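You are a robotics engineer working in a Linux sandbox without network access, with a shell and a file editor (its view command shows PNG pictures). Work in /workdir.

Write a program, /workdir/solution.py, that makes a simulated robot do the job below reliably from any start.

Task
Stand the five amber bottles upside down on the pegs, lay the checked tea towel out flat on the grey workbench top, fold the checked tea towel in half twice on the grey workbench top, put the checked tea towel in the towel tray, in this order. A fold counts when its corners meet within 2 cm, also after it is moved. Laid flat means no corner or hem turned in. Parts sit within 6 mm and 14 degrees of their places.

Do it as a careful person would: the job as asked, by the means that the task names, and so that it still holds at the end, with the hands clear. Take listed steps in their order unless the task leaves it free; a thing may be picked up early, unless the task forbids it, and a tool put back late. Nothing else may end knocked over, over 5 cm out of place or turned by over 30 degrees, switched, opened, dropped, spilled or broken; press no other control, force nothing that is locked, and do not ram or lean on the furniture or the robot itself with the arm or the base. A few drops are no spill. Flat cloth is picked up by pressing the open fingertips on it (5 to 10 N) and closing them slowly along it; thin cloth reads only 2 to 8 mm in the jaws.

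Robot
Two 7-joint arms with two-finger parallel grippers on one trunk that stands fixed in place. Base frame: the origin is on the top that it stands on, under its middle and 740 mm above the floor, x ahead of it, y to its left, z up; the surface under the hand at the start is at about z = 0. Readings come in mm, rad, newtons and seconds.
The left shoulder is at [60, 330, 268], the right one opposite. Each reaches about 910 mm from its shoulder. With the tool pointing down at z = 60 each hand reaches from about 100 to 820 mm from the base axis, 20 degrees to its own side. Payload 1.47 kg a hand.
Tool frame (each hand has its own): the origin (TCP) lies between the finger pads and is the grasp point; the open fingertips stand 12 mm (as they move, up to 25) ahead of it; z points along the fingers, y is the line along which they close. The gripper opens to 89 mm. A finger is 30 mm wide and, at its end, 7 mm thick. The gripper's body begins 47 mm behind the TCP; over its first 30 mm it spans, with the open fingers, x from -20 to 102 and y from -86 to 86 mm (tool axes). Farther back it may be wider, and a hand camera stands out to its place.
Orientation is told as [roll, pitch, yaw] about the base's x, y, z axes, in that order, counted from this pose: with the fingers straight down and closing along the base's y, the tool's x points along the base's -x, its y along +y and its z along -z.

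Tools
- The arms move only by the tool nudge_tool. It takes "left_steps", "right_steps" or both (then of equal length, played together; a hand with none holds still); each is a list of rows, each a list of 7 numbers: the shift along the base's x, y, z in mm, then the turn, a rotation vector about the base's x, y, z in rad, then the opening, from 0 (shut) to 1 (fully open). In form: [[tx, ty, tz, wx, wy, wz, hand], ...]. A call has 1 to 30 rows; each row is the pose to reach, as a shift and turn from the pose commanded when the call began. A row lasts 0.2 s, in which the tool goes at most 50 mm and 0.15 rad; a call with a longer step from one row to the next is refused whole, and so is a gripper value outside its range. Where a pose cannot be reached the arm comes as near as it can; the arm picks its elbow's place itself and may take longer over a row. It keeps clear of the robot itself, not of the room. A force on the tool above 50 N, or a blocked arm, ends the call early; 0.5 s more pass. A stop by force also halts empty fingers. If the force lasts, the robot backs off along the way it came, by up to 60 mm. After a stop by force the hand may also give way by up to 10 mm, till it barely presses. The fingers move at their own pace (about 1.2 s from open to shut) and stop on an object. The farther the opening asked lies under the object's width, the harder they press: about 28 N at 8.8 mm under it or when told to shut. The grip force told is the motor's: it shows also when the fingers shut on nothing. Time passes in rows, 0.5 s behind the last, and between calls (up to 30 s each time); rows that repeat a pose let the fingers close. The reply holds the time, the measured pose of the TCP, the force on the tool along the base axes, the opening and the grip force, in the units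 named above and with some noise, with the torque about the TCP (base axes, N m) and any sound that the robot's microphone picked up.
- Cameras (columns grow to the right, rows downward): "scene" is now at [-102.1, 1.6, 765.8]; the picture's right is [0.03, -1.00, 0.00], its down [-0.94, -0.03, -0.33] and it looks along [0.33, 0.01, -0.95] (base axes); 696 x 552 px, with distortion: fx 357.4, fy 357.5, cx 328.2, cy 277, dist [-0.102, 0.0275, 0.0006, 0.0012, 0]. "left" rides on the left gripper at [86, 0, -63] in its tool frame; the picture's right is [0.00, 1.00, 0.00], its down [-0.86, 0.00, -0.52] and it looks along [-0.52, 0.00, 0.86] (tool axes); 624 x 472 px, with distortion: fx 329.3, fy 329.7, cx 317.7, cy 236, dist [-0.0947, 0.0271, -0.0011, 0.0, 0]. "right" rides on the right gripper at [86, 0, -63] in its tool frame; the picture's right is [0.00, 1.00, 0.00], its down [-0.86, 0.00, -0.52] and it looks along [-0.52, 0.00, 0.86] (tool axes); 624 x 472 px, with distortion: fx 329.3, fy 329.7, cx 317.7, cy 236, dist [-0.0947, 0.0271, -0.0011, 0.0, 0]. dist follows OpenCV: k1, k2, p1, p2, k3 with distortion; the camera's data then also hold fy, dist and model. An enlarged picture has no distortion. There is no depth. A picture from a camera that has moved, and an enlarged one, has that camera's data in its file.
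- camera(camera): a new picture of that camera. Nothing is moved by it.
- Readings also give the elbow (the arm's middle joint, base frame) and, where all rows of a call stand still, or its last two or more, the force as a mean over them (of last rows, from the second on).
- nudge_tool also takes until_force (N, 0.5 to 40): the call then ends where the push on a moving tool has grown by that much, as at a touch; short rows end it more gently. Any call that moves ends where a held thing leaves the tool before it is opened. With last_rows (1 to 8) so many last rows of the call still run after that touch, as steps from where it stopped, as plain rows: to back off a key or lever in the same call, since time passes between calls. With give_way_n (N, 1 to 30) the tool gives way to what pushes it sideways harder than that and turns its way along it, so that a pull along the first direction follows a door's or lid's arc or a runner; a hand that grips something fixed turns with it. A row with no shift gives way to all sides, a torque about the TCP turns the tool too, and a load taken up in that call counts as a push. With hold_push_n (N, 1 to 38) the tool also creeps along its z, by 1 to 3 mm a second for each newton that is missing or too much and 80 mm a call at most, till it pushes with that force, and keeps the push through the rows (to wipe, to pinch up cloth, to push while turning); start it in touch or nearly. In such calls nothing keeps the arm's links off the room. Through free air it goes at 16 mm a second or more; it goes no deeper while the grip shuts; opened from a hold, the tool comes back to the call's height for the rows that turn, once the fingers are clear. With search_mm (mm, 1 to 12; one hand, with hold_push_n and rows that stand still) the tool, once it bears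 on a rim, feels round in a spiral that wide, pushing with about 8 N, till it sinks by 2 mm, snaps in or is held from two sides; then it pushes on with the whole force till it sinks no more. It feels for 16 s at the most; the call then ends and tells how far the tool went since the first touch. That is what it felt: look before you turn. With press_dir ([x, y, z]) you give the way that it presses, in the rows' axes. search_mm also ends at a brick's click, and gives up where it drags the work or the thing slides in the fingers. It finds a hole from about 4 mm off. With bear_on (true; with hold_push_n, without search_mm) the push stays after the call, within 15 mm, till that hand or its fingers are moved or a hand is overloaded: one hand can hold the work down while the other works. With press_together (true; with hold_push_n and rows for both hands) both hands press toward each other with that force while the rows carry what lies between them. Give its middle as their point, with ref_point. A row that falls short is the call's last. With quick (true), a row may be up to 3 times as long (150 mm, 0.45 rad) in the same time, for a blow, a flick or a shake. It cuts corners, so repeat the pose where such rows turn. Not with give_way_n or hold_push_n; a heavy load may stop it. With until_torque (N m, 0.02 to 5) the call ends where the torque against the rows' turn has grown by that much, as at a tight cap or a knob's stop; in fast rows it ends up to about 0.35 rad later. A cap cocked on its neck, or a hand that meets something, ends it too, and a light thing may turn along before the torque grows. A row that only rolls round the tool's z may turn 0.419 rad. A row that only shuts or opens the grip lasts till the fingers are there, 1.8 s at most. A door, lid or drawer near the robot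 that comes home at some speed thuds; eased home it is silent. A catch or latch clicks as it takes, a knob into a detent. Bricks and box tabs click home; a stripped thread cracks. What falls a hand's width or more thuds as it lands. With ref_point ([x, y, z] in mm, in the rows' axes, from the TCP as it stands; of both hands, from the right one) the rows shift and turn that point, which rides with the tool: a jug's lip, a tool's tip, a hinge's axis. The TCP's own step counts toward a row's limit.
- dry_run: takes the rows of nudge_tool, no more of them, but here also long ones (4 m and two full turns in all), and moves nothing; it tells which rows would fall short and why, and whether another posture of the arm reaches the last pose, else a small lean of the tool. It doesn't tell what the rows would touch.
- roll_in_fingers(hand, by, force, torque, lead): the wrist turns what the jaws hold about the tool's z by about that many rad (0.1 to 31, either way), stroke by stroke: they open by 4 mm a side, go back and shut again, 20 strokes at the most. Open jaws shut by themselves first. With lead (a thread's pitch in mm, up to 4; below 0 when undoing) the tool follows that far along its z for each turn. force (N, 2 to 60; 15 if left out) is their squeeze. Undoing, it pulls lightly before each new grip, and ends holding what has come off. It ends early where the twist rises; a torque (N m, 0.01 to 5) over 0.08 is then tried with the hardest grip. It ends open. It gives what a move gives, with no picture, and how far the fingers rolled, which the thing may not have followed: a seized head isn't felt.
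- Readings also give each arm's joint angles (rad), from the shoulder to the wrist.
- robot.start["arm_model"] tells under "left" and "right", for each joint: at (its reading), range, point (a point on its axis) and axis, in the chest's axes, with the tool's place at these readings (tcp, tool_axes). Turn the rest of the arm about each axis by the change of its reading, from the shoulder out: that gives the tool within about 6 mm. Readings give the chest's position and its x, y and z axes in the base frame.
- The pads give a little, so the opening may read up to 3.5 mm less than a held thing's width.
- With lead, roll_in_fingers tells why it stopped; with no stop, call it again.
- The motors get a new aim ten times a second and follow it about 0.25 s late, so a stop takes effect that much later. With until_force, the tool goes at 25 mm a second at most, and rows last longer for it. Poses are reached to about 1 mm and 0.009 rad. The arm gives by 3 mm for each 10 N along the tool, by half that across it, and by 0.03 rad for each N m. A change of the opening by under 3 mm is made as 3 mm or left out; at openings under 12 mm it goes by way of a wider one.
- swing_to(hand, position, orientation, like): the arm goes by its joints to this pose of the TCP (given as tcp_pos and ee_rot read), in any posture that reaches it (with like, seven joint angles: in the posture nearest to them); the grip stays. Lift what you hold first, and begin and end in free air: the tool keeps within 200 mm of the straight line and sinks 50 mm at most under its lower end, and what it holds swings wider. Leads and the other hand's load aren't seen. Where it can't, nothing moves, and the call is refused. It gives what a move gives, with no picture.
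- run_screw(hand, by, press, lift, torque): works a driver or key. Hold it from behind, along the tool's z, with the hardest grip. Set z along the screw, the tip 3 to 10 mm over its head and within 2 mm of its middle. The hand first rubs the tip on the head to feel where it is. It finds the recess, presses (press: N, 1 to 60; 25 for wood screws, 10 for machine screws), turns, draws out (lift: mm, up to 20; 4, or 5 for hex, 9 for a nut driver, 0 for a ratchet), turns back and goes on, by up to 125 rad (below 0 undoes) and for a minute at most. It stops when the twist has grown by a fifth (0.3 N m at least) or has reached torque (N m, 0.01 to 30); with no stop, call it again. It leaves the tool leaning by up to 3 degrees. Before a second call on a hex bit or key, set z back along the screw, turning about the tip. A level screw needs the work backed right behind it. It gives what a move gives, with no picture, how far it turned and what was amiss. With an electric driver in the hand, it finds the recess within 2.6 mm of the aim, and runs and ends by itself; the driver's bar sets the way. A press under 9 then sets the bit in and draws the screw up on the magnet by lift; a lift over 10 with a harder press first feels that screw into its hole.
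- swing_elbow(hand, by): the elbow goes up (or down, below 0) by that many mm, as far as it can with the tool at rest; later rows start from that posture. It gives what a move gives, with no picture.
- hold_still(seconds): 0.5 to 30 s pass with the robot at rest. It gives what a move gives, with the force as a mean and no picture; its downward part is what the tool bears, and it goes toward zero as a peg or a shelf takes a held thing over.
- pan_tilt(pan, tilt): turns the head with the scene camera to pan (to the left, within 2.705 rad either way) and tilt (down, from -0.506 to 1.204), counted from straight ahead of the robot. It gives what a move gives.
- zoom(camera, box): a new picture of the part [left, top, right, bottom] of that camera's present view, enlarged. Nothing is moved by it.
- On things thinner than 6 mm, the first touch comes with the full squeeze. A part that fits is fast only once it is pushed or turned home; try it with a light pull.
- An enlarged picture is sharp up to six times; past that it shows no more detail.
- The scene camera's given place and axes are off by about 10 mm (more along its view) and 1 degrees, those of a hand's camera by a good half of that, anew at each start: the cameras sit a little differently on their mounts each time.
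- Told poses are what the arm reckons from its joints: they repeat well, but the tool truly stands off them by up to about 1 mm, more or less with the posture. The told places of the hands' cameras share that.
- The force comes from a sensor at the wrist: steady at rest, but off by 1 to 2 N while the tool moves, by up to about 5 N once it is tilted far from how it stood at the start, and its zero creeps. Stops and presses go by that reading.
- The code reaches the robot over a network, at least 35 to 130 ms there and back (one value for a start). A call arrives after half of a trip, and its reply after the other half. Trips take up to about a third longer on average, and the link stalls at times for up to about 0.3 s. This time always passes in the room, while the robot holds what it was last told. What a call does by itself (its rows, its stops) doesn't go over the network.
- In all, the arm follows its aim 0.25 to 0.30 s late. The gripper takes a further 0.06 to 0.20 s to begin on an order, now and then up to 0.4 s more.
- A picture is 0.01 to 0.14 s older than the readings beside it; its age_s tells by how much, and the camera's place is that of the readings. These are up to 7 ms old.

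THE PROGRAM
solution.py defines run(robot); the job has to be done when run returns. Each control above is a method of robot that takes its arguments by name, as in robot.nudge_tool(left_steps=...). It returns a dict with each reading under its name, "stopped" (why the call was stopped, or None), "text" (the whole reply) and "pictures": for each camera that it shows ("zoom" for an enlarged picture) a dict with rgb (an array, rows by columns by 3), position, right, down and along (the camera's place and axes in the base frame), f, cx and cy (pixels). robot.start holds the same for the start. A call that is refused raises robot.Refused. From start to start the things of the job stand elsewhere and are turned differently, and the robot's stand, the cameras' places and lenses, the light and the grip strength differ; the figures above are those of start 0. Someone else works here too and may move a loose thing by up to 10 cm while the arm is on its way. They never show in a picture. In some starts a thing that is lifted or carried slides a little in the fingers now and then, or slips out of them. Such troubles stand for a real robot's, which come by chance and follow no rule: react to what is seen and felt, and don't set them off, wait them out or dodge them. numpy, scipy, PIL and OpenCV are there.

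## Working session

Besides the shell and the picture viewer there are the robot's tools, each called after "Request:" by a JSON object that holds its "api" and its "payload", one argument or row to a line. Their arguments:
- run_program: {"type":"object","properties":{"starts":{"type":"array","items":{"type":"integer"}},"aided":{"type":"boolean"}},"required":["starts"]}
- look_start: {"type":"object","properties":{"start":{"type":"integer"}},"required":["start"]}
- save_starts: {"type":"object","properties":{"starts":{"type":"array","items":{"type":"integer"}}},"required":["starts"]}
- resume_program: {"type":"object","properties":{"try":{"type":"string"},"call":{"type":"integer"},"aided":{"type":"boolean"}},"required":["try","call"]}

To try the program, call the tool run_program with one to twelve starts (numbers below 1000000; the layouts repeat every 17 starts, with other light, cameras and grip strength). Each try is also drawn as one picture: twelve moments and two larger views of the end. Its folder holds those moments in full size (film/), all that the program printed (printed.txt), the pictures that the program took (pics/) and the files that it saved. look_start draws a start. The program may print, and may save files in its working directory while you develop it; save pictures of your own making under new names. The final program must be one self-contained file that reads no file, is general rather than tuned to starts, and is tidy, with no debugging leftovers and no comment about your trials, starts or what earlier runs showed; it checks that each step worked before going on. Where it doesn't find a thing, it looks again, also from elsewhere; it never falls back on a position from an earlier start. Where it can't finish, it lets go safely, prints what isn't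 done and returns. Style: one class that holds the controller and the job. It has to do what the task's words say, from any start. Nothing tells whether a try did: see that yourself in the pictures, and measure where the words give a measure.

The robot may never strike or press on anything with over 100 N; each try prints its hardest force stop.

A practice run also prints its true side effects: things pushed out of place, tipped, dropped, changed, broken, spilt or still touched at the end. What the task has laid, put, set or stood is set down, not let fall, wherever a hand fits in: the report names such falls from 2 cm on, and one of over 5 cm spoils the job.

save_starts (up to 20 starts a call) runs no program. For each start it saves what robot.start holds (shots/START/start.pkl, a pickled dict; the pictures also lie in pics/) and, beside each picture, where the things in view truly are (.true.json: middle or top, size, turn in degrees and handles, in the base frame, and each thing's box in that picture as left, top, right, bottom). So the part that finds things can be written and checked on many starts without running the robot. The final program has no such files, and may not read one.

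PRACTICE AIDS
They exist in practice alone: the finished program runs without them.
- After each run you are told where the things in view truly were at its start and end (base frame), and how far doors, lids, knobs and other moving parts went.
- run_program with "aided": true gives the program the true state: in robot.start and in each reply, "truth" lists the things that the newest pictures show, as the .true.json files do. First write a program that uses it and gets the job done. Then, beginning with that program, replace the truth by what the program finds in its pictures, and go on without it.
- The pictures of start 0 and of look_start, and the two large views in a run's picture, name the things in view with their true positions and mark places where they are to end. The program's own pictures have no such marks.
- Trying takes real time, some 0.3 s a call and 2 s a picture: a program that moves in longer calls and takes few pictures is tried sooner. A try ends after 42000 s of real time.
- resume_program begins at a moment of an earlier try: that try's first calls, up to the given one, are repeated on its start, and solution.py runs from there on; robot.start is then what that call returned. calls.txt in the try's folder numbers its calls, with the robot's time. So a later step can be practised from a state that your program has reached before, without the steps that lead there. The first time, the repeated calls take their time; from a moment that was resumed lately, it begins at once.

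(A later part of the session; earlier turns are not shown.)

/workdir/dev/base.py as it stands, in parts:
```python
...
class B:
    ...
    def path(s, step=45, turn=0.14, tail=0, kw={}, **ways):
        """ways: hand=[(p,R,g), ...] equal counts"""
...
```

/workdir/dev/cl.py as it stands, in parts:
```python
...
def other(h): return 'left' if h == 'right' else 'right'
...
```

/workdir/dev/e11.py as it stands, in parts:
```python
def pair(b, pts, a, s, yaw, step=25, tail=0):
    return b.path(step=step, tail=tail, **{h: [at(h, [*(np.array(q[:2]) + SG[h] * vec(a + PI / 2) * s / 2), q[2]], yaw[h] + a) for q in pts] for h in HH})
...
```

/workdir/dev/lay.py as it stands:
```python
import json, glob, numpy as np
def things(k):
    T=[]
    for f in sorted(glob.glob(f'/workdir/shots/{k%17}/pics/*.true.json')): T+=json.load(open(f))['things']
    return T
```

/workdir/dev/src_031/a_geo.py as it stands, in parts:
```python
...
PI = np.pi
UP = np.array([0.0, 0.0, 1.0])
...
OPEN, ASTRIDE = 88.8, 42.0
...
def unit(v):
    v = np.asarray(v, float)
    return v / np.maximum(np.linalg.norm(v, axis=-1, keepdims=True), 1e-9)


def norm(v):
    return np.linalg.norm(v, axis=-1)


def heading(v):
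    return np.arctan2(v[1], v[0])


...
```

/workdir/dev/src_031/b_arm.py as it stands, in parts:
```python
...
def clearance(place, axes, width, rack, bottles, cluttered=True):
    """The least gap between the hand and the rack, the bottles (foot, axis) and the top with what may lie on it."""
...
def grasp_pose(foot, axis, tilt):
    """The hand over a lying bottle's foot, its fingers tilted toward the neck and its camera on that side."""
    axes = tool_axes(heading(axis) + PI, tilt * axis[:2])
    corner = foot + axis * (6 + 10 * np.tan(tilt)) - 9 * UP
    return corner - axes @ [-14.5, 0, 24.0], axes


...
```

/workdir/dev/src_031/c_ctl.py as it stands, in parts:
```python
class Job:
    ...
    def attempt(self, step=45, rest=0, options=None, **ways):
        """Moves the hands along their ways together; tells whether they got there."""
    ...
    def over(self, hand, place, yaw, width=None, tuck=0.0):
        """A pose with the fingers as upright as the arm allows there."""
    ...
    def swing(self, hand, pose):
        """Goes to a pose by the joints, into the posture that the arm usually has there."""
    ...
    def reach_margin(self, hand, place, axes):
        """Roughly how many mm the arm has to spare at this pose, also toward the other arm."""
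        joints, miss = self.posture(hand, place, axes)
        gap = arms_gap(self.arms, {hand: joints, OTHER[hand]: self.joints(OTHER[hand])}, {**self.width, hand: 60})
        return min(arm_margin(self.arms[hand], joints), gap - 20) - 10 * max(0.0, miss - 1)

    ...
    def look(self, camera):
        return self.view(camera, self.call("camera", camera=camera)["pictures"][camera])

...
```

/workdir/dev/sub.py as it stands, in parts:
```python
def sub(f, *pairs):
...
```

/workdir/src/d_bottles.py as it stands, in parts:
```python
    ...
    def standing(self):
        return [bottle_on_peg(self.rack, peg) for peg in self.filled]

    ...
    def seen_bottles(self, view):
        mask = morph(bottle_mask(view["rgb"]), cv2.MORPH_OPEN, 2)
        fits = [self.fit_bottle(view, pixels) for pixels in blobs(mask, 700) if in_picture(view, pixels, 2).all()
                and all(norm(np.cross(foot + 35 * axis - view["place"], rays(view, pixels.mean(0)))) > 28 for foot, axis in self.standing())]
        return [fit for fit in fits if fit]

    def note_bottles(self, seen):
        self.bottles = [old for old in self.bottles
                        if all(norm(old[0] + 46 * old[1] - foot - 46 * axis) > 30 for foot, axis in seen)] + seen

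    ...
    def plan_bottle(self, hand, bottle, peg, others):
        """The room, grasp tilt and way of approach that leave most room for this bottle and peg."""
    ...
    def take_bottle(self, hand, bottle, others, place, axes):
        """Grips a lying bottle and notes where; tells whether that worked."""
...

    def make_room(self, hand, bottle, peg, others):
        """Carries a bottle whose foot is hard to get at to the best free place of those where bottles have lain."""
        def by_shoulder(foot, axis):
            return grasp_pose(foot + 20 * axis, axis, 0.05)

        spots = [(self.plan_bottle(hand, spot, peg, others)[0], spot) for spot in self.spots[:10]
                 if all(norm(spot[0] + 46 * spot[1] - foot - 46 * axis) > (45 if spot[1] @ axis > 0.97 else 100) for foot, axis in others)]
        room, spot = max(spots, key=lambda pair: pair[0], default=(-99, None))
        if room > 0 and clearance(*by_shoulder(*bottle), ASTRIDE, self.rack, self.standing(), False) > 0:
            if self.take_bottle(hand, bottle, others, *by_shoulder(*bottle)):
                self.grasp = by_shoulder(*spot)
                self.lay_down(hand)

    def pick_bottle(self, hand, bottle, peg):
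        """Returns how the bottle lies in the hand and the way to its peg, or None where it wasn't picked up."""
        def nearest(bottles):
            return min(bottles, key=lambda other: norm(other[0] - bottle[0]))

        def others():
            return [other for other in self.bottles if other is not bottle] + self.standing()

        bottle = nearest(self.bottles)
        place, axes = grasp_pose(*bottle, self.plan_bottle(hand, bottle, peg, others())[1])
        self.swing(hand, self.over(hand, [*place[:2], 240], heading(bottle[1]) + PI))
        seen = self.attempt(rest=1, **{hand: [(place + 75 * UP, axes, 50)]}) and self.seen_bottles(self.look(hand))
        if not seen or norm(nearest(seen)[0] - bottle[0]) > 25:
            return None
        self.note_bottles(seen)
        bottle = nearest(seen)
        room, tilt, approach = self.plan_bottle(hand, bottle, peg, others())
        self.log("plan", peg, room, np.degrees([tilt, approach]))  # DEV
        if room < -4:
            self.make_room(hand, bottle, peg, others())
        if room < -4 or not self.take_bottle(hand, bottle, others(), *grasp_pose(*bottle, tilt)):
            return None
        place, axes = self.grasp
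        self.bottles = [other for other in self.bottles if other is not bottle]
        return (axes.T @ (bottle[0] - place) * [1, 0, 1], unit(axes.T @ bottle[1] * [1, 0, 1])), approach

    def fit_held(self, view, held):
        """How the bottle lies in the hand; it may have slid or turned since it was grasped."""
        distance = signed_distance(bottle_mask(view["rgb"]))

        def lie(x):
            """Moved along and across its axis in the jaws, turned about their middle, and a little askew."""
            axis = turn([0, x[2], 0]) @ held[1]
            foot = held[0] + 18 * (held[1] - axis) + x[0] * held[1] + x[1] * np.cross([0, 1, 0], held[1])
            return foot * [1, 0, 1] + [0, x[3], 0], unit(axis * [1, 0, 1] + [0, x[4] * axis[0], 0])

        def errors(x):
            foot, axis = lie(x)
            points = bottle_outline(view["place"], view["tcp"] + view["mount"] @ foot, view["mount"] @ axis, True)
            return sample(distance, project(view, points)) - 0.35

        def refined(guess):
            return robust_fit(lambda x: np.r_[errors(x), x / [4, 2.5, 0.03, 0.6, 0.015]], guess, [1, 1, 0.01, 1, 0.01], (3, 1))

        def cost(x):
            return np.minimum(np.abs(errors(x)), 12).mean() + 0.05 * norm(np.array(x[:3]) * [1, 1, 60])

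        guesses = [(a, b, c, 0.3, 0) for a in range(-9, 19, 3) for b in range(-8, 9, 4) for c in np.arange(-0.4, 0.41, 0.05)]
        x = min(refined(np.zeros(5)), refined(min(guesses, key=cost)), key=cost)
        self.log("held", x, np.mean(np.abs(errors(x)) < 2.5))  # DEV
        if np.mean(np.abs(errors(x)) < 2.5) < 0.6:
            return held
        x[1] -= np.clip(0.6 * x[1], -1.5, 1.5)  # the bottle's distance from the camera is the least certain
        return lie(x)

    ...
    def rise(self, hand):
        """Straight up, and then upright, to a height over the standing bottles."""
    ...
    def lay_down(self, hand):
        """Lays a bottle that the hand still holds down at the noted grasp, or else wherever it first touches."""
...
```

```bash
cd /workdir; cat dev/sub.py; cat /tmp/t.py; grep -n "bottle\b\|order\|plan\|TROUBLE\|cal\|rack" runs/031_start95/log.txt | cut -c1-190 | head -70
```

```text
def sub(f, *pairs):
    s=open('/workdir/src/'+f).read()
    for a,b in zip(pairs[::2],pairs[1::2]):
        if isinstance(a,tuple):
            i=s.index(a[0]); j=s.index(a[1],i) if a[1] else len(s); s=s[:i]+b+s[j:]
        else:
            assert s.count(a)==1,(f,a,s.count(a)); s=s.replace(a,b)
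    open('/workdir/src/'+f,'w').write(s)
import sys; part=int(sys.argv[1]); sys.argv=['x']
exec(open('/workdir/dev/fl.py').read().split('\nif __name__')[0])
import glob
for d in sorted(glob.glob('/workdir/runs/029_start*')+glob.glob('/workdir/runs/031_start*')+glob.glob('/workdir/runs/025_start*'))[part::2]:
    run,k=d[-20:].split('/')[-1].split('_start'); k=int(k); A=shots(run,k)
    T=[t for t in A if t['tag']=='survey_rack'][:3]
    j=mkjob(k); out=[]; j.log=lambda *a: out.append(a)
    centre=np.median(j.seen_pegs(mk(j,[t for t in A if t['tag']=='find_rack'][0])),0)
    ok=j.first_rack('right',[mk(j,t) for t in T],centre)
    old=eval([l for l in open(d+'/log.txt') if l.startswith('   cal')][0].split('] ')[1])
    print(k,bool(ok),(out[-1][2][:3]-old[:3]).round(1),np.round(min(out[-1][3]),2),end=' | ')
1:#1 calibrate_head swing t=3.8 r18  l[469.5, 340.3, 299.7][0.002, 0.0, -3.14] F[-0.1, 0.2, 0.0] w88.8 q[0.02, -0.23, -0.04, 2.08, -0.01, 1.3, -0.02]
2:#2 calibrate_head swing t=7.2 r15  r[470.4, -339.8, 300.0][0.0, 0.0, 3.14] F[0.0, 0.2, -0.2] w88.8 q[-0.01, -0.23, -0.01, 2.08, -0.0, 1.3, -0.02]
3:#3 calibrate_head camer t=7.2 r4  
4:#4 calibrate_head nudge t=9.1 r8  l[471.0, 339.6, 200.2][0.002, -0.499, 3.142] F[-0.1, 0.1, 0.1] w88.8 q[0.02, 0.24, -0.04, 1.8, -0.0, 1.6, -0.02] r[469.6, -339.9, 200.2][-0.004, -0.497, -
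5:#5 calibrate_head zoom t=9.1 r2  
6:#6 calibrate_head zoom t=9.1 r3  
7:#7 calibrate_head nudge t=11.8 r12  l[249.4, 135.5, 160.0][-0.005, -0.6, 3.14] F[0.1, 0.1, 0.1] w88.8 q[0.3, -0.16, 0.24, 2.43, 0.32, 1.42, 0.38] r[250.0, -135.2, 160.3][-0.002, -0.6, -3.1
8:#8 calibrate_head zoom t=11.8 r2  
9:#9 calibrate_head zoom t=11.8 r2  
10:#10 calibrate_head nudge t=14.2 r10  l[480.1, 135.0, 160.4][-0.002, -0.548, -3.138] F[0.0, 0.0, -0.1] w88.8 q[0.22, 0.47, 0.15, 1.61, 0.12, 1.58, 0.34] r[479.8, -134.9, 159.3][0.004, -0.5
11:#11 calibrate_head zoom t=14.2 r3  
12:#12 calibrate_head zoom t=14.2 r2  
13:#13 calibrate_head nudge t=16.3 r8  l[589.8, 134.6, 49.4][0.002, -0.203, -3.14] F[-0.1, 0.1, -0.1] w88.8 q[0.23, 0.68, 0.12, 1.59, -0.01, 1.07, 0.34] r[590.0, -135.0, 50.3][0.002, -0.199,
14:#14 calibrate_head zoom t=16.3 r2  
15:#15 calibrate_head zoom t=16.3 r2  
16:#16 calibrate_head nudge t=18.1 r8  l[589.5, 134.8, 220.7][0.002, -0.201, -3.14] F[-0.1, -0.3, 0.4] w88.8 q[0.23, 0.5, 0.13, 1.36, 0.01, 1.47, 0.35] r[590.0, -135.6, 220.7][0.002, -0.197,
20:#19 find_rack camer t=21.8 r2  
21:#20 find_rack nudge t=23.3 r6  r[400.2, -329.5, 329.7][-0.003, 0.003, 3.136] F[0.3, -0.5, 0.0] w88.8 q[-0.09, -0.48, 0.07, 2.2, 0.04, 1.41, -0.03]
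22:#21 find_rack camer t=23.3 r2  
23:#22 survey_rack swing t=25.3 r9  r[241.1, -192.3, 255.0][0.192, -0.306, 2.562] F[0.3, -0.3, 0.4] w88.8 q[0.6, -0.6, -0.1, 2.48, 0.12, 1.57, 1.06]
24:#23 survey_rack nudge t=26.3 r4  r[242.4, -191.8, 255.0][0.19, -0.306, 2.562] F[0.3, -0.2, 0.6] w88.8 q[0.6, -0.6, -0.1, 2.47, 0.12, 1.57, 1.05]
25:#24 survey_rack camer t=26.3 r2  
26:#25 survey_rack nudge t=29.0 r12  r[241.4, -192.3, 254.9][-0.218, -0.286, -2.463] F[0.4, -0.2, 0.2] w88.8 q[0.87, -0.63, -0.32, 2.48, 0.02, 1.57, -0.01]
27:#26 survey_rack camer t=29.0 r2  
28:#27 survey_rack nudge t=31.7 r11  r[241.7, -192.6, 255.0][-0.346, 0.101, -1.311] F[0.1, -0.2, 0.6] w88.8 q[1.17, -0.72, -0.55, 2.48, -0.1, 1.57, -1.05]
29:#28 survey_rack camer t=31.7 r2  
30:   rack True [225.78, -205.87, 95.3, 0.11, -0.01, -0.01] [0.76, 0.88, 1.0]
31:   cal [-2.5, 0.52, -0.1, -0.01, -0.0, -0.01] [226.23, -206.51, 93.72, 0.12, 0.0, -0.01]
36:   bottle [373.58, -376.66, -0.06, 0.01] 26.5 0.36
37:   bottle [383.06, -170.55, -0.05, 0.25] 26.5 0.25
38:   bottle [381.06, -219.34, -0.05, 0.28] 26.5 0.28
39:   bottle [375.88, -322.38, -0.05, 0.26] 26.5 0.28
40:   bottle [378.42, -271.07, -0.04, 0.26] 26.5 0.28
41:   order [0, 1, 2, 3, 4] [16, 16, 16, 16, 16]
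42:   order [4, 3, 2, 1, 0] [16.0, 12.0, 12.0, -0.0, -0.0]
43:   order [0, 1, 2, 3, 4] [16, 16, 16, 16, 16]
44:   order [4, 3, 2, 1, 0] [16.0, -1.0, 12.0, 16.0, 16.0]
45:#32 pick_bottle swing t=44.4 r20  r[387.8, -377.8, 240.3][0.0, 0.005, 3.091] F[-0.2, 0.0, 0.2] w88.8 q[-0.14, -0.49, -0.0, 2.47, 0.0, 1.16, -0.09]
46:#33 pick_bottle nudge t=45.8 r8  r[388.4, -377.3, 119.8][0.002, 0.38, 3.086] F[-0.3, 0.2, -0.4] w50.0 q[-0.11, -0.51, -0.05, 3.01, 0.04, 0.26, -0.14]
47:#34 pick_bottle camer t=45.8 r2  
48:   bottle [379.15, -271.63, -0.04, 0.06] 26.5 0.43
49:   bottle [374.09, -377.3, -0.05, 0.13] 26.5 0.36
50:   bottle [376.91, -323.4, -0.04, 0.12] 26.5 1.13
51:   plan 0 16 [22.0, -125.62]
54:#37 take_bottle nudge t=52.0 r9  r[388.4, -378.5, 44.8][0.003, 0.384, 3.095] F[-0.3, 0.3, -0.5] w0.0 q[0.3, -0.11, -0.48, 3.03, 0.01, -0.17, -0.15]
55:#38 take_bottle nudge t=53.6 r7  r[388.5, -378.6, 45.7][0.003, 0.384, 3.095] F[0.1, 0.2, -0.6] w42.5 q[0.29, -0.12, -0.47, 3.03, 0.02, -0.17, -0.16]
62:   bottle [382.86, -170.52, -0.05, 0.24] 26.5 0.25
63:   bottle [380.78, -219.59, -0.04, 0.23] 26.5 0.31
64:   bottle [378.36, -271.13, -0.05, 0.14] 26.5 0.26
65:   bottle [375.83, -322.57, -0.05, 0.23] 26.5 0.3
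66:   bottle [279.62, -368.06, -0.07, 0.06] 26.5 0.27
67:   order [0, 1, 2, 3, 4] [-36.0, 16.0, 16.0, 16.0, 16.0]
68:   order [4, 3, 2, 1, 0] [-36.0, 12.0, 12.0, -1.0, -1.0]
69:   order [0, 1, 2, 3, 4] [16.0, 16.0, 16.0, 16.0, -36.0]
70:   order [4, 3, 2, 1, 0] [16.0, -1.0, 12.0, 16.0, -36.0]
71:#45 pick_bottle swing t=64.7 r17  r[296.6, -369.1, 239.9][0.023, -0.297, 3.063] F[0.3, -0.3, 0.5] w88.8 q[-0.16, -0.56, 0.02, 2.48, -0.03, 1.51, -0.06]
72:#46 pick_bottle swing t=65.5 r4  r[296.7, -369.1, 239.8][0.026, -0.298, 3.063] F[0.1, -0.4, 0.5] w88.8 q[-0.16, -0.55, 0.03, 2.48, -0.03, 1.51, -0.05]
73:#47 pick_bottle nudge t=66.7 r5  r[296.6, -369.4, 168.3][0.009, 0.025, 3.065] F[-0.4, -0.5, 0.2] w50.0 q[-0.15, -0.83, -0.0, 2.89, -0.01, 1.06, -0.08]
74:#48 pick_bottle swing t=67.5 r3  r[296.7, -368.7, 167.9][0.011, 0.025, 3.066] F[0.0, -0.2, -0.2] w50.0 q[-0.15, -0.83, -0.0, 2.89, -0.01, 1.06, -0.07]
81:   bottle [383.51, -170.63, -0.05, 0.17] 26.5 0.21
82:   bottle [381.19, -219.31, -0.05, 0.17] 26.5 0.21
83:   bottle [378.55, -271.08, -0.05, 0.15] 26.5 0.34
84:   bottle [376.32, -322.56, -0.05, 0.19] 26.5 0.27
85:   bottle [280.07, -368.05, -0.07, 0.19] 26.5 0.28
86:   order [0, 1, 2, 3, 4] [-36.0, 16.0, 16.0, 16.0, 16.0]
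87:   order [4, 3, 2, 1, 0] [-36.0, 12.0, 12.0, -0.0, -0.0]
88:   order [0, 1, 2, 3, 4] [16.0, 16.0, 16.0, 16.0, -36.0]
89:   order [4, 3, 2, 1, 0] [16.0, -0.0, 12.0, 16.0, -36.0]
90:#55 pick_bottle swing t=77.8 r18  r[297.4, -369.2, 239.9][0.022, -0.302, 3.068] F[0.4, -0.4, 0.4] w88.8 q[-0.13, -0.55, 0.01, 2.48, -0.04, 1.51, -0.05]
91:#56 pick_bottle swing t=79.4 r7  r[297.5, -369.2, 240.0][0.023, -0.302, 3.067] F[0.0, -0.2, 0.6] w88.8 q[-0.13, -0.55, 0.01, 2.48, -0.04, 1.51, -0.05]
```

```bash
cd /workdir; cat dev/mk.py
```

```text
"""mk.py v|q starts : kinematic dry run of solution.py (x4) with an ideal towel"""
import sys, os, traceback; sys.path.insert(0, '/workdir/dev'); from kin import *; from lay import things
import cv2
g = {}; exec(open('/workdir/solution.py').read(), g); os.chdir('/tmp'); J = g['Job']; globals().update({k: v for k, v in g.items() if k[0] != '_'})
def poly(c):
    c = np.array(c, float); m = np.zeros(PLAN_SIZE[::-1], np.uint8); cv2.fillPoly(m, [(c - PLAN_ORIGIN).round().astype(np.int32)], 1)
    o = np.vstack([np.linspace(a, b, int(norm(a - b)) + 1)[:-1] for a, b in zip(c, np.roll(c, -1, 0))])
    return dict(outline=o, distance=signed_distance(m), red=np.zeros(m.shape, np.float32))
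def rect(x0, x1, y0, y1): return poly([[x0, y0], [x1, y0], [x1, y1], [x0, y1]])
def stack(): return [f.name for f in traceback.extract_stack()]
def see(self, middle=None, reach=235, z=1.0):
    s = stack(); y = self.lane; ph = getattr(self, 'ph', 0); dy = -100 * (self.robot.k % 17 in (1, 8, 11, 14))
    out = 'push_out' in s
    if 'fold_over' in s and not out: return rect(288, 500, y - 157, y + 157) if ph == 2 else rect(335, 500, y - 114, y + 114)
    if ph == 0: return poly(np.array([[270, -32], [354, 159], [220, 238], [157, 29]]) + [0, dy])
    end = min(y, 65)
    if ph == 1: return poly([[110, end - 140], [550 if out else 530, y - 130], [550 if out else 530, y + 175], [110, end + 150]])
    if ph == 2: return rect(80 + 16 * out, 535 + 16 * out, y - 157, y + 157)
    if ph == 3: return rect(288, 515, y - 157, y + 157)
    if ph == 4: return rect(216 + 21 * out, 530 + 21 * out, y - 114, y + 114)
    if ph == 5: return rect(335 + 62 * out, 492 + 62 * out, y - 114, y + 114)
    return poly([self.tray[:2] + a * toward(self.tray[2]) + b * toward(self.tray[2] + PI / 2) for a, b in ((-28, -114), (128, -114), (128, 114), (-28, 114))])
J.see_towel = see
def wrapstep(name, ph):
    f = getattr(J, name)
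    def h(self, t, *a): self.robot.ph = name; f(self, t, *a); self.ph = ph
    setattr(J, name, h)
for i, n in enumerate(('spread', 'spread_again', 'fold_across', 'turn_towel', 'fold_along', 'stow')): wrapstep(n, i + 1)
J.loose_corner = lambda self, hand, tried: self.find_towel() and self.pinch_choices(hand, np.array([270., -32 - 100 * (self.robot.k % 17 in (1, 8, 11, 14))]), 1.1, 38, 70, (0, .5, -.5, .9, -.9))
J.trailing_corner = lambda self, hand, tried: self.pinch_choices(hand, np.array([290., self.lane + 70 * SIDE[hand]]), heading(self.place(OTHER[hand])[:2] - [290, self.lane + 70 * SIDE[hand]]), 26, 54, (0, .4, -.4), 3.9)
FLAP = os.environ.get('FLAP', 'right')
def fake_tips(towel, holder):
    side = 1 if holder[1] > JOB.lane + 38 else -1
    if side != SIDE[FLAP]: return []
    tip = np.array([float(os.environ.get('TIPX', 310)), JOB.lane + 38 + side * float(os.environ.get('TIPY', 25))])
    return [(1.0, tip, heading(holder - tip) - side * PI / 4)]
g['flap_tips'] = fake_tips
def get(job, n): return [t for t in job.robot.truth if n in t['name']][0]
def find_tray(self):
    if self.tray is None: t = get(self, 'tray'); self.tray = np.array([*t['top'][:2], np.radians(t['yaw'] - 90)])
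    return True
J.find_tray = find_tray
_mt = J.move_tray
def mt(self, goal):
    print('   move tray', (self.tray * [1, 1, 57.3]).round(), (goal * [1, 1, 57.3]).round()); ph = self.robot.ph; self.robot.ph = 'tray'
    old = self.park
    def park(*a): old(*a); self.tray = goal
    self.park = park; _mt(self, goal); del self.park; self.robot.ph = ph
J.move_tray = mt
g['bench_edge'] = lambda *a: 535.5
_blobs = g['blobs']
def fake_blobs(mask, least):
    if 'survey_bench' not in stack(): return _blobs(mask, least)
    t = get(JOB, 'board') if JOB.robot.k != 1 else dict(centre=np.array([360, -372]), size=[290, 254], yaw=90); a = np.radians(t['yaw'])
    return [np.array([t['centre'][:2] + sx * t['size'][0] / 2 * toward(a) + sy * t['size'][1] / 2 * toward(a + PI / 2) for sx in (-1, 1) for sy in (-1, 1)]) - PLAN_ORIGIN]
g['blobs'] = fake_blobs
def cal(self):
    global JOB; JOB = self; self.robot.job = self
    for hand in HANDS: self.swing(hand, self.over(hand, [470, SIDE[hand] * 340, 300], PI))
    self.head = self.look('scene')
J.calibrate_head = cal
J.peek = lambda *a: None
J.log = lambda self, *a: a[0] in ('bench', 'TROUBLE', 'straighten', 'pinch', 'too close') and print('  ', *[np.round(x, 2) if not isinstance(x, str) else x for x in a])
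_st = J.stretch
def stretch(self, most): return _st(self, min(most, 430) if most > 400 else 240)
J.stretch = stretch
if os.environ.get('UPPER'): g['UPPER_FLAP'] = float(os.environ['UPPER'])
def watch(m):
    job = getattr(m, 'job', None); out = {}
    if job is None or job.rack is None: return out
    for h in HANDS:
        t, R = m.arm[h].fk(m.q[h])[:2]
        balls = hand_balls(m.w[h]); pts = t + balls[:, :3] @ R.T
        c = clearance(t + [0, 0, 0], R, m.w[h], job.rack, job.standing(), False) if t[0] < 480 or t[2] > 60 else 99
        if c < 10: out['CLEAR ' + h] = round(c)
        P = m.arm[h].fk(m.q[h])[2]
        col = min(segment_distance(p[None], P[1] * [1, 1, 0], P[1])[0] - r - 63 for p, r in zip(pts, balls[:, 3]))
        er = elbow_room(job.arms[h], m.q[h])
        if er < 15: out['ROOM ' + h] = round(er)
        if col < 10: out['BASE ' + h] = round(col)
        if job.tray is not None and m.ph != 'tray':
            q = np.abs((pts[:, :2] - job.tray[:2]) @ np.c_[toward(job.tray[2]), toward(job.tray[2] + PI / 2)]) - TRAY_SIZE / 2
            d = np.hypot(np.where(q.max(1) > 0, norm(np.maximum(q, 0)), np.maximum(0, -q.max(1) - 4)), np.maximum(0, pts[:, 2] - 25)) - balls[:, 3]
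            if d.min() < 5: out['TRAY ' + h] = round(d.min())
    return out
for k in sys.argv[2:]:
    print('==', k); m = Mock(int(k), sys.argv[1] == 'v'); m.k = int(k); m.ph = ''; m.watch = watch; m.truth = m.start['truth'] = things(int(k)); g['LOG'].clear(); g['run'](m); print('calls', m.n, 'time', round(m.t))
```

```bash
cd /workdir; cat > /tmp/e.py <<'EOF'
exec(open('/workdir/dev/sub.py').read())
sub('d_bottles.py',
('    def make_room(self', '    def fit_held('), '''    def make_room(self, hand, bottle, peg, others):
        """Carries a bottle whose foot is hard to get at to the best free place of those where bottles have lain."""
        def by_waist(lying, along, tilt):
            place, axes = grasp_pose(lying[0] + along * lying[1], lying[1], tilt)
            return place + 20 * max(0.0, -np.sin(tilt)) * UP, axes

        def room_for(place, axes):
            return min(clearance(place, axes, ASTRIDE, self.rack, self.standing(), False), 12,
                       *[self.reach_margin(hand, place + up * UP, axes) + 12 for up in (0, 75)])

        spots = [(self.plan_bottle(hand, spot, peg, others)[0], spot) for spot in self.spots[:10]
                 if all(norm(spot[0] + 46 * spot[1] - foot - 46 * axis) > (45 if spot[1] @ axis > 0.97 else 100) for foot, axis in others)]
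        room, spot = max(spots, key=lambda pair: pair[0], default=(-99, bottle))
        grasps = [(min(room_for(*by_waist(lying, along, tilt)) for lying in (bottle, spot)), along, tilt)
                  for tilt in (0.05, -0.15, 0.3, -0.3, -0.45) for along in (20, 30, 10)]
        least, *grasp = max(grasps, key=lambda choice: choice[0])
        self.log("make room", room, least, grasp)  # DEV
        if min(room, least) < -4:
            raise RuntimeError("a bottle lies where the hand has no room")
        place, axes = by_waist(bottle, *grasp)
        self.swing(hand, self.over(hand, [*place[:2], 240], heading(bottle[1]) + PI))
        if self.take_bottle(hand, bottle, others, place, axes):
            self.grasp = by_waist(spot, *grasp)
            self.lay_down(hand)

    def pick_bottle(self, hand, bottle, peg):
        """Returns how the bottle lies in the hand and the way to its peg, or None where it wasn't picked up."""
        def nearest(bottles):
            return min(bottles, key=lambda other: norm(other[0] - bottle[0]))

        def others():
            return [other for other in self.bottles if other is not bottle] + self.standing()

        bottle = nearest(self.bottles)
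        room, tilt, approach = self.plan_bottle(hand, bottle, peg, others())
        if room >= -4:
            place, axes = grasp_pose(*bottle, tilt)
            self.swing(hand, self.over(hand, [*place[:2], 240], heading(bottle[1]) + PI))
            seen = self.attempt(rest=1, **{hand: [(place + 75 * UP, axes, 50)]}) and self.seen_bottles(self.look(hand))
            if not seen or norm(nearest(seen)[0] - bottle[0]) > 25:
                return None
            self.note_bottles(seen)
            bottle = nearest(seen)
            room, tilt, approach = self.plan_bottle(hand, bottle, peg, others())
        self.log("plan", peg, room, np.degrees([tilt, approach]))  # DEV
        if room < -4:
            self.rise(hand)
            self.make_room(hand, bottle, peg, others())
        if room < -4 or not self.take_bottle(hand, bottle, others(), *grasp_pose(*bottle, tilt)):
            return None
        place, axes = self.grasp
        self.bottles = [other for other in self.bottles if other is not bottle]
        return (axes.T @ (bottle[0] - place) * [1, 0, 1], unit(axes.T @ bottle[1] * [1, 0, 1])), approach

''')
EOF
python3 /tmp/e.py; ./build.sh x5; cat dev/lay.py; sed -n 1,200p dev/kin.py; ls dev; python3 - <<'EOF'
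import sys; sys.path.insert(0,'/workdir/dev')
from lay import things
for t in things(10): print({k:(v if not hasattr(v,'round') else v.round(1).tolist()) for k,v in t.items() if k!='box'})
EOF
```

```text
import json, glob, numpy as np
def things(k):
    T=[]
    for f in sorted(glob.glob(f'/workdir/shots/{k%17}/pics/*.true.json')): T+=json.load(open(f))['things']
    return T
import numpy as np, pickle
from scipy.spatial.transform import Rotation as Rot
class Arm:
    def __init__(s, m, chest):
        s.at = np.array(m['at']); s.lim = np.array(m['range']); s.pt = np.array(m['point']) + chest; s.ax = np.array(m['axis'])
        s.ax /= np.linalg.norm(s.ax, axis=1)[:, None]
        s.tcp = np.array(m['tcp']) + chest; s.R = Rot.from_matrix(np.array(m['tool_axes']).T).as_matrix()
    def fk(s, q):
        R = np.eye(3); t = np.zeros(3); P = []; A = []
        for p, a, d in zip(s.pt, s.ax, q - s.at):
            P.append(R @ p + t); A.append(R @ a)
            K = np.array([[0, -a[2], a[1]], [a[2], 0, -a[0]], [-a[1], a[0], 0]]); M = np.eye(3) + np.sin(d) * K + (1 - np.cos(d)) * K @ K
            t = R @ (p - M @ p) + t; R = R @ M
        return R @ s.tcp + t, R @ s.R, np.array(P), np.array(A)
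    def ik(s, q, p, R, W=np.ones(7)):
        q = np.array(q, float)
        for i in range(60):
            t, M, P, A = s.fk(q)
            e = np.r_[(p - t) / 300, Rot.from_matrix(R @ M.T).as_rotvec()]
            if np.abs(e).max() < 1e-3: break
            J = np.vstack([np.cross(A, t - P).T / 300, A.T]) * W
            free = np.ones(7)
            for _ in range(2):
                Jf = J * free
                d = W * free * (Jf.T @ np.linalg.solve(Jf @ Jf.T + 1e-3 * np.eye(6), e))
                hit = ((q + d < s.lim[:, 0] + .02) & (d < 0)) | ((q + d > s.lim[:, 1] - .02) & (d > 0))
                if not hit.any(): break
                free[hit] = 0
            q = np.clip(q + d * min(1, 0.1 / np.abs(d).max()), s.lim[:, 0], s.lim[:, 1])
        return q, np.linalg.norm(e[:3]) * 300, np.linalg.norm(e[3:])
def seg_dist(a, b, c, d):
    t = np.linspace(0, 1, 9)[:, None]
    return np.linalg.norm((a + (b - a) * t)[:, None] - (c + (d - c) * t)[None], axis=2).min()
def caps(arm, q):
    t, R, P, A = arm.fk(q); z = R[:, 2]; x = R[:, 0]; y = R[:, 1]
    return [('fing', t + 15 * z, t - 40 * z, 30), ('link', t - 55 * z - 45 * y, t - 55 * z + 45 * y, 25), ('body', t - 85 * z, t - 240 * z, 52), ('cam', t + 86 * x - 63 * z, t + 40 * x - 130 * z, 22), ('wrist', t - 247 * z, P[5], 60), ('fore', P[5], P[3], 60), ('upper', P[3], P[1], 60), ('base', P[1] * [1, 1, 0], P[1], 60)]
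class Mock:
    """kinematics only"""
    class Refused(Exception): pass
    def __init__(s, k, verbose=True):
        s.start = pickle.load(open(f'/workdir/shots/{k}/start.pkl', 'rb')); s.v = verbose
        import json; s.truth = json.load(open(f'/workdir/shots/{k}/pics/000_scene.true.json'))['things']; s.start['truth'] = s.truth
        s.arm = {h: Arm(s.start['arm_model'][h], np.array(s.start['chest position'])) for h in ('left', 'right')}
        s.q = {h: np.array(s.start[h + '_joint angles']) for h in s.arm}; s.w = {h: 88.8 for h in s.arm}; s.t = 0; s.n = 0
    def rep(s, **k):
        r = dict(stopped=None, text='', time=s.t, pictures={}, truth=s.truth)
        for h in s.arm:
            t, R, P, A = s.arm[h].fk(s.q[h])
            r.update({h + '_tcp_pos': t.round(1).tolist(), h + '_ee_rot': Rot.from_matrix(R @ np.diag([-1., 1, -1])).as_euler('xyz').round(3).tolist(), h + '_ft_force': [0, 0, 0], h + '_gripper_width': s.w[h], h + '_elbow': P[3].round().tolist(), h + '_joint angles': s.q[h].round(3).tolist()})
        r.update(k); return r
    def nudge_tool(s, left_steps=None, right_steps=None, **kw):
        s.n += 1; rows = {h: r for h, r in (('left', left_steps), ('right', right_steps)) if r}; org = {h: s.arm[h].fk(s.q[h])[:2] for h in rows}
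        notes = {}; gap = (1e9,); eb = 1e9
        for i in range(len(next(iter(rows.values())))):
            for h in rows:
                r = np.array(rows[h][i]); pr = np.array(rows[h][i - 1]) if i else np.zeros(7)
                if np.linalg.norm(r[:3] - pr[:3]) > (150 if kw.get('quick') else 50) or (Rot.from_rotvec(r[3:6]) * Rot.from_rotvec(pr[3:6]).inv()).magnitude() > 0.15: notes['STEP'] = i
                q0 = s.q[h]; s.q[h], ep, er = s.arm[h].ik(s.q[h], org[h][0] + r[:3], Rot.from_rotvec(r[3:6]).as_matrix() @ org[h][1]); s.w[h] = max(3, r[6] * 88.8)
                if ep > 2 or er > .02: notes.setdefault('SHORT ' + h, (i, round(ep), round(er, 2)))
                if np.abs(s.q[h] - q0).max() > 0.45: notes.setdefault('FAST ' + h, i)
                if (np.minimum(s.q[h] - s.arm[h].lim[:, 0], s.arm[h].lim[:, 1] - s.q[h]) < 0.05).any(): notes.setdefault('LIMIT ' + h, (i, int(np.argmin(np.minimum(s.q[h] - s.arm[h].lim[:, 0], s.arm[h].lim[:, 1] - s.q[h]))) + 1))
                eb = min(eb, s.arm[h].fk(s.q[h])[2][3][0])
            gap = min(gap, min((round(seg_dist(a[1], a[2], b[1], b[2]) - a[3] - b[3]), a[0], b[0]) for a in caps(s.arm['left'], s.q['left']) for b in caps(s.arm['right'], s.q['right'])))
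            s.t += 0.2
            for a, b in getattr(s, 'watch', lambda m: {})(s).items(): notes[a] = min(b, notes.get(a, 99))
        s.t += 0.6; r = s.rep()
        if gap[0] < 15: notes['GAP'] = gap
        if eb < -135: notes['ELBOW'] = round(eb)
        if s.v or notes: print(s.n, getattr(s, 'ph', ''), [f.name for f in __import__('traceback').extract_stack() if f.name not in ('go', 'attempt', 'rows', 'call', '_dev_call', 'together', 'nudge_tool')][-1], notes, *[h[0] + str(np.round(r[h + '_tcp_pos']).astype(int).tolist()) + (str(np.round(r[h + '_joint angles'], 2).tolist()) if s.v else '') for h in rows])
        return r
    def camera(s, camera): s.n += 1; return s.rep(pictures={camera: s.start['pictures'][camera]})
    def zoom(s, camera, box): s.n += 1; return s.rep(pictures={'zoom': s.start['pictures'][camera]})
    def hold_still(s, seconds): s.n += 1; return s.rep()
    def swing_elbow(s, hand, by):
        s.n += 1; t, R = s.arm[hand].fk(s.q[hand])[:2]; q = s.q[hand].copy()
        for _ in range(25):
            q[2] *= 0.85; q = s.arm[hand].ik(q, t, R)[0]
        s.q[hand] = q; s.t += 2; return s.rep()
    def pan_tilt(s, **k): s.n += 1; return s.rep()
    def swing_to(s, hand, position, orientation, like):
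        s.n += 1; R = Rot.from_euler('xyz', orientation).as_matrix() @ np.diag([-1., 1, -1])
        s.q[hand], ep, er = s.arm[hand].ik(like, np.array(position), R); s.t += 3
        if s.v or ep > 2: print(s.n, 'swing', hand, round(ep), np.round(like, 2), s.q[hand].round(2))
        return s.rep()
base.py
cl.py
e1.py
e10.py
e11.py
e2.py
e3.py
e4.py
e5.py
e6.py
e7.py
e8.py
e9.py
ev.sh
f_cloth_020.py
fit.py
fl.py
head021.pkl
kin.py
lay.py
lays.py
lg.sh
mk.py
mock.py
mont.py
off.py
orth.py
p.sh
pins.py
pins2.py
pn.py
raw.py
rough.py
sq.py
src_024
src_024b
src_025
src_029
src_030
src_031
sub.py
tag.py
tm.py
v.py
vt.py
{'name': 'draining rack', 'centre': [226.0, -207.0, 52.0], 'size': [270.0, 70.0, 85.0], 'yaw': -173.0, 'tilt': 0, 'foot_top_z': [9.0, 94.0]}
{'name': 'amber bottle', 'centre': [418.0, -381.0, 27.0], 'size': [36.0, 36.0, 92.0], 'yaw': 87.0, 'tilt': 90, 'foot_top_z': [8.0, 46.0]}
{'name': 'amber bottle', 'centre': [421.0, -326.0, 27.0], 'size': [36.0, 36.0, 92.0], 'yaw': 87.0, 'tilt': 90, 'foot_top_z': [8.0, 46.0]}
{'name': 'amber bottle', 'centre': [423.0, -274.0, 27.0], 'size': [36.0, 36.0, 92.0], 'yaw': 87.0, 'tilt': 90, 'foot_top_z': [8.0, 46.0]}
{'name': 'amber bottle', 'centre': [426.0, -222.0, 27.0], 'size': [36.0, 36.0, 92.0], 'yaw': 87.0, 'tilt': 90, 'foot_top_z': [8.0, 46.0]}
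{'name': 'amber bottle', 'centre': [428.0, -173.0, 27.0], 'size': [36.0, 36.0, 92.0], 'yaw': 87.0, 'tilt': 90, 'foot_top_z': [8.0, 46.0]}
{'name': 'checked tea towel', 'centre': [263.0, 109.0, 22.0], 'corners': [[356.0, 155.0, 9.0], [224.0, 241.0, 10.0], [148.0, 33.0, 1.0], [271.0, -31.0, 1.0]], 'top_z': 79.0, 'own_corners': [[271.0, -31.0, 1.0], [325.0, 91.0, 2.0], [214.0, 199.0, 14.0], [201.0, 62.0, 1.0]], 'lies_open': 0.26}
{'name': 'grey workbench top', 'top': [123.0, 28.0, 0.0], 'size': [1420.0, 810.0], 'yaw': 90.0}
{'name': 'towel tray', 'top': [340.0, 331.0, 4.0], 'size': [242.0, 302.0], 'yaw': 102.0}
{'name': 'rinsing board', 'centre': [349.0, -272.0, 8.0], 'size': [290.0, 254.0, 16.0], 'yaw': 87.0, 'tilt': 0, 'foot_top_z': [0.0, 16.0]}
{'name': 'towel tray', 'centre': [340.0, 331.0, 13.0], 'size': [250.0, 310.0, 25.0], 'yaw': 102.0, 'tilt': 0, 'foot_top_z': [0.0, 25.0]}
{'name': 'draining rack', 'centre': [226.0, -207.0, 52.0], 'size': [270.0, 70.0, 85.0], 'yaw': -173.0, 'tilt': 0, 'foot_top_z': [9.0, 94.0]}
{'name': 'amber bottle', 'centre': [418.0, -381.0, 27.0], 'size': [36.0, 36.0, 92.0], 'yaw': 87.0, 'tilt': 90, 'foot_top_z': [8.0, 46.0]}
{'name': 'amber bottle', 'centre': [421.0, -326.0, 27.0], 'size': [36.0, 36.0, 92.0], 'yaw': 87.0, 'tilt': 90, 'foot_top_z': [8.0, 46.0]}
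{'name': 'amber bottle', 'centre': [423.0, -274.0, 27.0], 'size': [36.0, 36.0, 92.0], 'yaw': 87.0, 'tilt': 90, 'foot_top_z': [8.0, 46.0]}
{'name': 'amber bottle', 'centre': [426.0, -222.0, 27.0], 'size': [36.0, 36.0, 92.0], 'yaw': 87.0, 'tilt': 90, 'foot_top_z': [8.0, 46.0]}
{'name': 'amber bottle', 'centre': [428.0, -173.0, 27.0], 'size': [36.0, 36.0, 92.0], 'yaw': 87.0, 'tilt': 90, 'foot_top_z': [8.0, 46.0]}
{'name': 'checked tea towel', 'centre': [263.0, 109.0, 22.0], 'corners': [[356.0, 155.0, 9.0], [224.0, 241.0, 10.0], [148.0, 33.0, 1.0], [271.0, -31.0, 1.0]], 'top_z': 79.0, 'own_corners': [[271.0, -31.0, 1.0], [325.0, 91.0, 2.0], [214.0, 199.0, 14.0], [201.0, 62.0, 1.0]], 'lies_open': 0.26}
{'name': 'grey workbench top', 'top': [123.0, 28.0, 0.0], 'size': [1420.0, 810.0], 'yaw': 90.0}
{'name': 'towel tray', 'top': [340.0, 331.0, 4.0], 'size': [242.0, 302.0], 'yaw': 102.0}
{'name': 'rinsing board', 'centre': [349.0, -272.0, 8.0], 'size': [290.0, 254.0, 16.0], 'yaw': 87.0, 'tilt': 0, 'foot_top_z': [0.0, 16.0]}
{'name': 'towel tray', 'centre': [340.0, 331.0, 13.0], 'size': [250.0, 310.0, 25.0], 'yaw': 102.0, 'tilt': 0, 'foot_top_z': [0.0, 25.0]}
{'name': 'draining rack', 'centre': [226.0, -207.0, 52.0], 'size': [270.0, 70.0, 85.0], 'yaw': -173.0, 'tilt': 0, 'foot_top_z': [9.0, 94.0]}
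{'name': 'amber bottle', 'centre': [418.0, -381.0, 27.0], 'size': [36.0, 36.0, 92.0], 'yaw': 87.0, 'tilt': 90, 'foot_top_z': [8.0, 46.0]}
{'name': 'amber bottle', 'centre': [421.0, -326.0, 27.0], 'size': [36.0, 36.0, 92.0], 'yaw': 87.0, 'tilt': 90, 'foot_top_z': [8.0, 46.0]}
{'name': 'amber bottle', 'centre': [423.0, -274.0, 27.0], 'size': [36.0, 36.0, 92.0], 'yaw': 87.0, 'tilt': 90, 'foot_top_z': [8.0, 46.0]}
{'name': 'amber bottle', 'centre': [426.0, -222.0, 27.0], 'size': [36.0, 36.0, 92.0], 'yaw': 87.0, 'tilt': 90, 'foot_top_z': [8.0, 46.0]}
{'name': 'amber bottle', 'centre': [428.0, -173.0, 27.0], 'size': [36.0, 36.0, 92.0], 'yaw': 87.0, 'tilt': 90, 'foot_top_z': [8.0, 46.0]}
{'name': 'checked tea towel', 'centre': [263.0, 109.0, 22.0], 'corners': [[356.0, 155.0, 9.0], [224.0, 241.0, 10.0], [148.0, 33.0, 1.0], [271.0, -31.0, 1.0]], 'top_z': 79.0, 'own_corners': [[271.0, -31.0, 1.0], [325.0, 91.0, 2.0], [214.0, 199.0, 14.0], [201.0, 62.0, 1.0]], 'lies_open': 0.26}
{'name': 'grey workbench top', 'top': [123.0, 28.0, 0.0], 'size': [1420.0, 810.0], 'yaw': 90.0}
{'name': 'towel tray', 'top': [340.0, 331.0, 4.0], 'size': [242.0, 302.0], 'yaw': 102.0}
{'name': 'rinsing board', 'centre': [349.0, -272.0, 8.0], 'size': [290.0, 254.0, 16.0], 'yaw': 87.0, 'tilt': 0, 'foot_top_z': [0.0, 16.0]}
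{'name': 'towel tray', 'centre': [340.0, 331.0, 13.0], 'size': [250.0, 310.0, 25.0], 'yaw': 102.0, 'tilt': 0, 'foot_top_z': [0.0, 25.0]}
```

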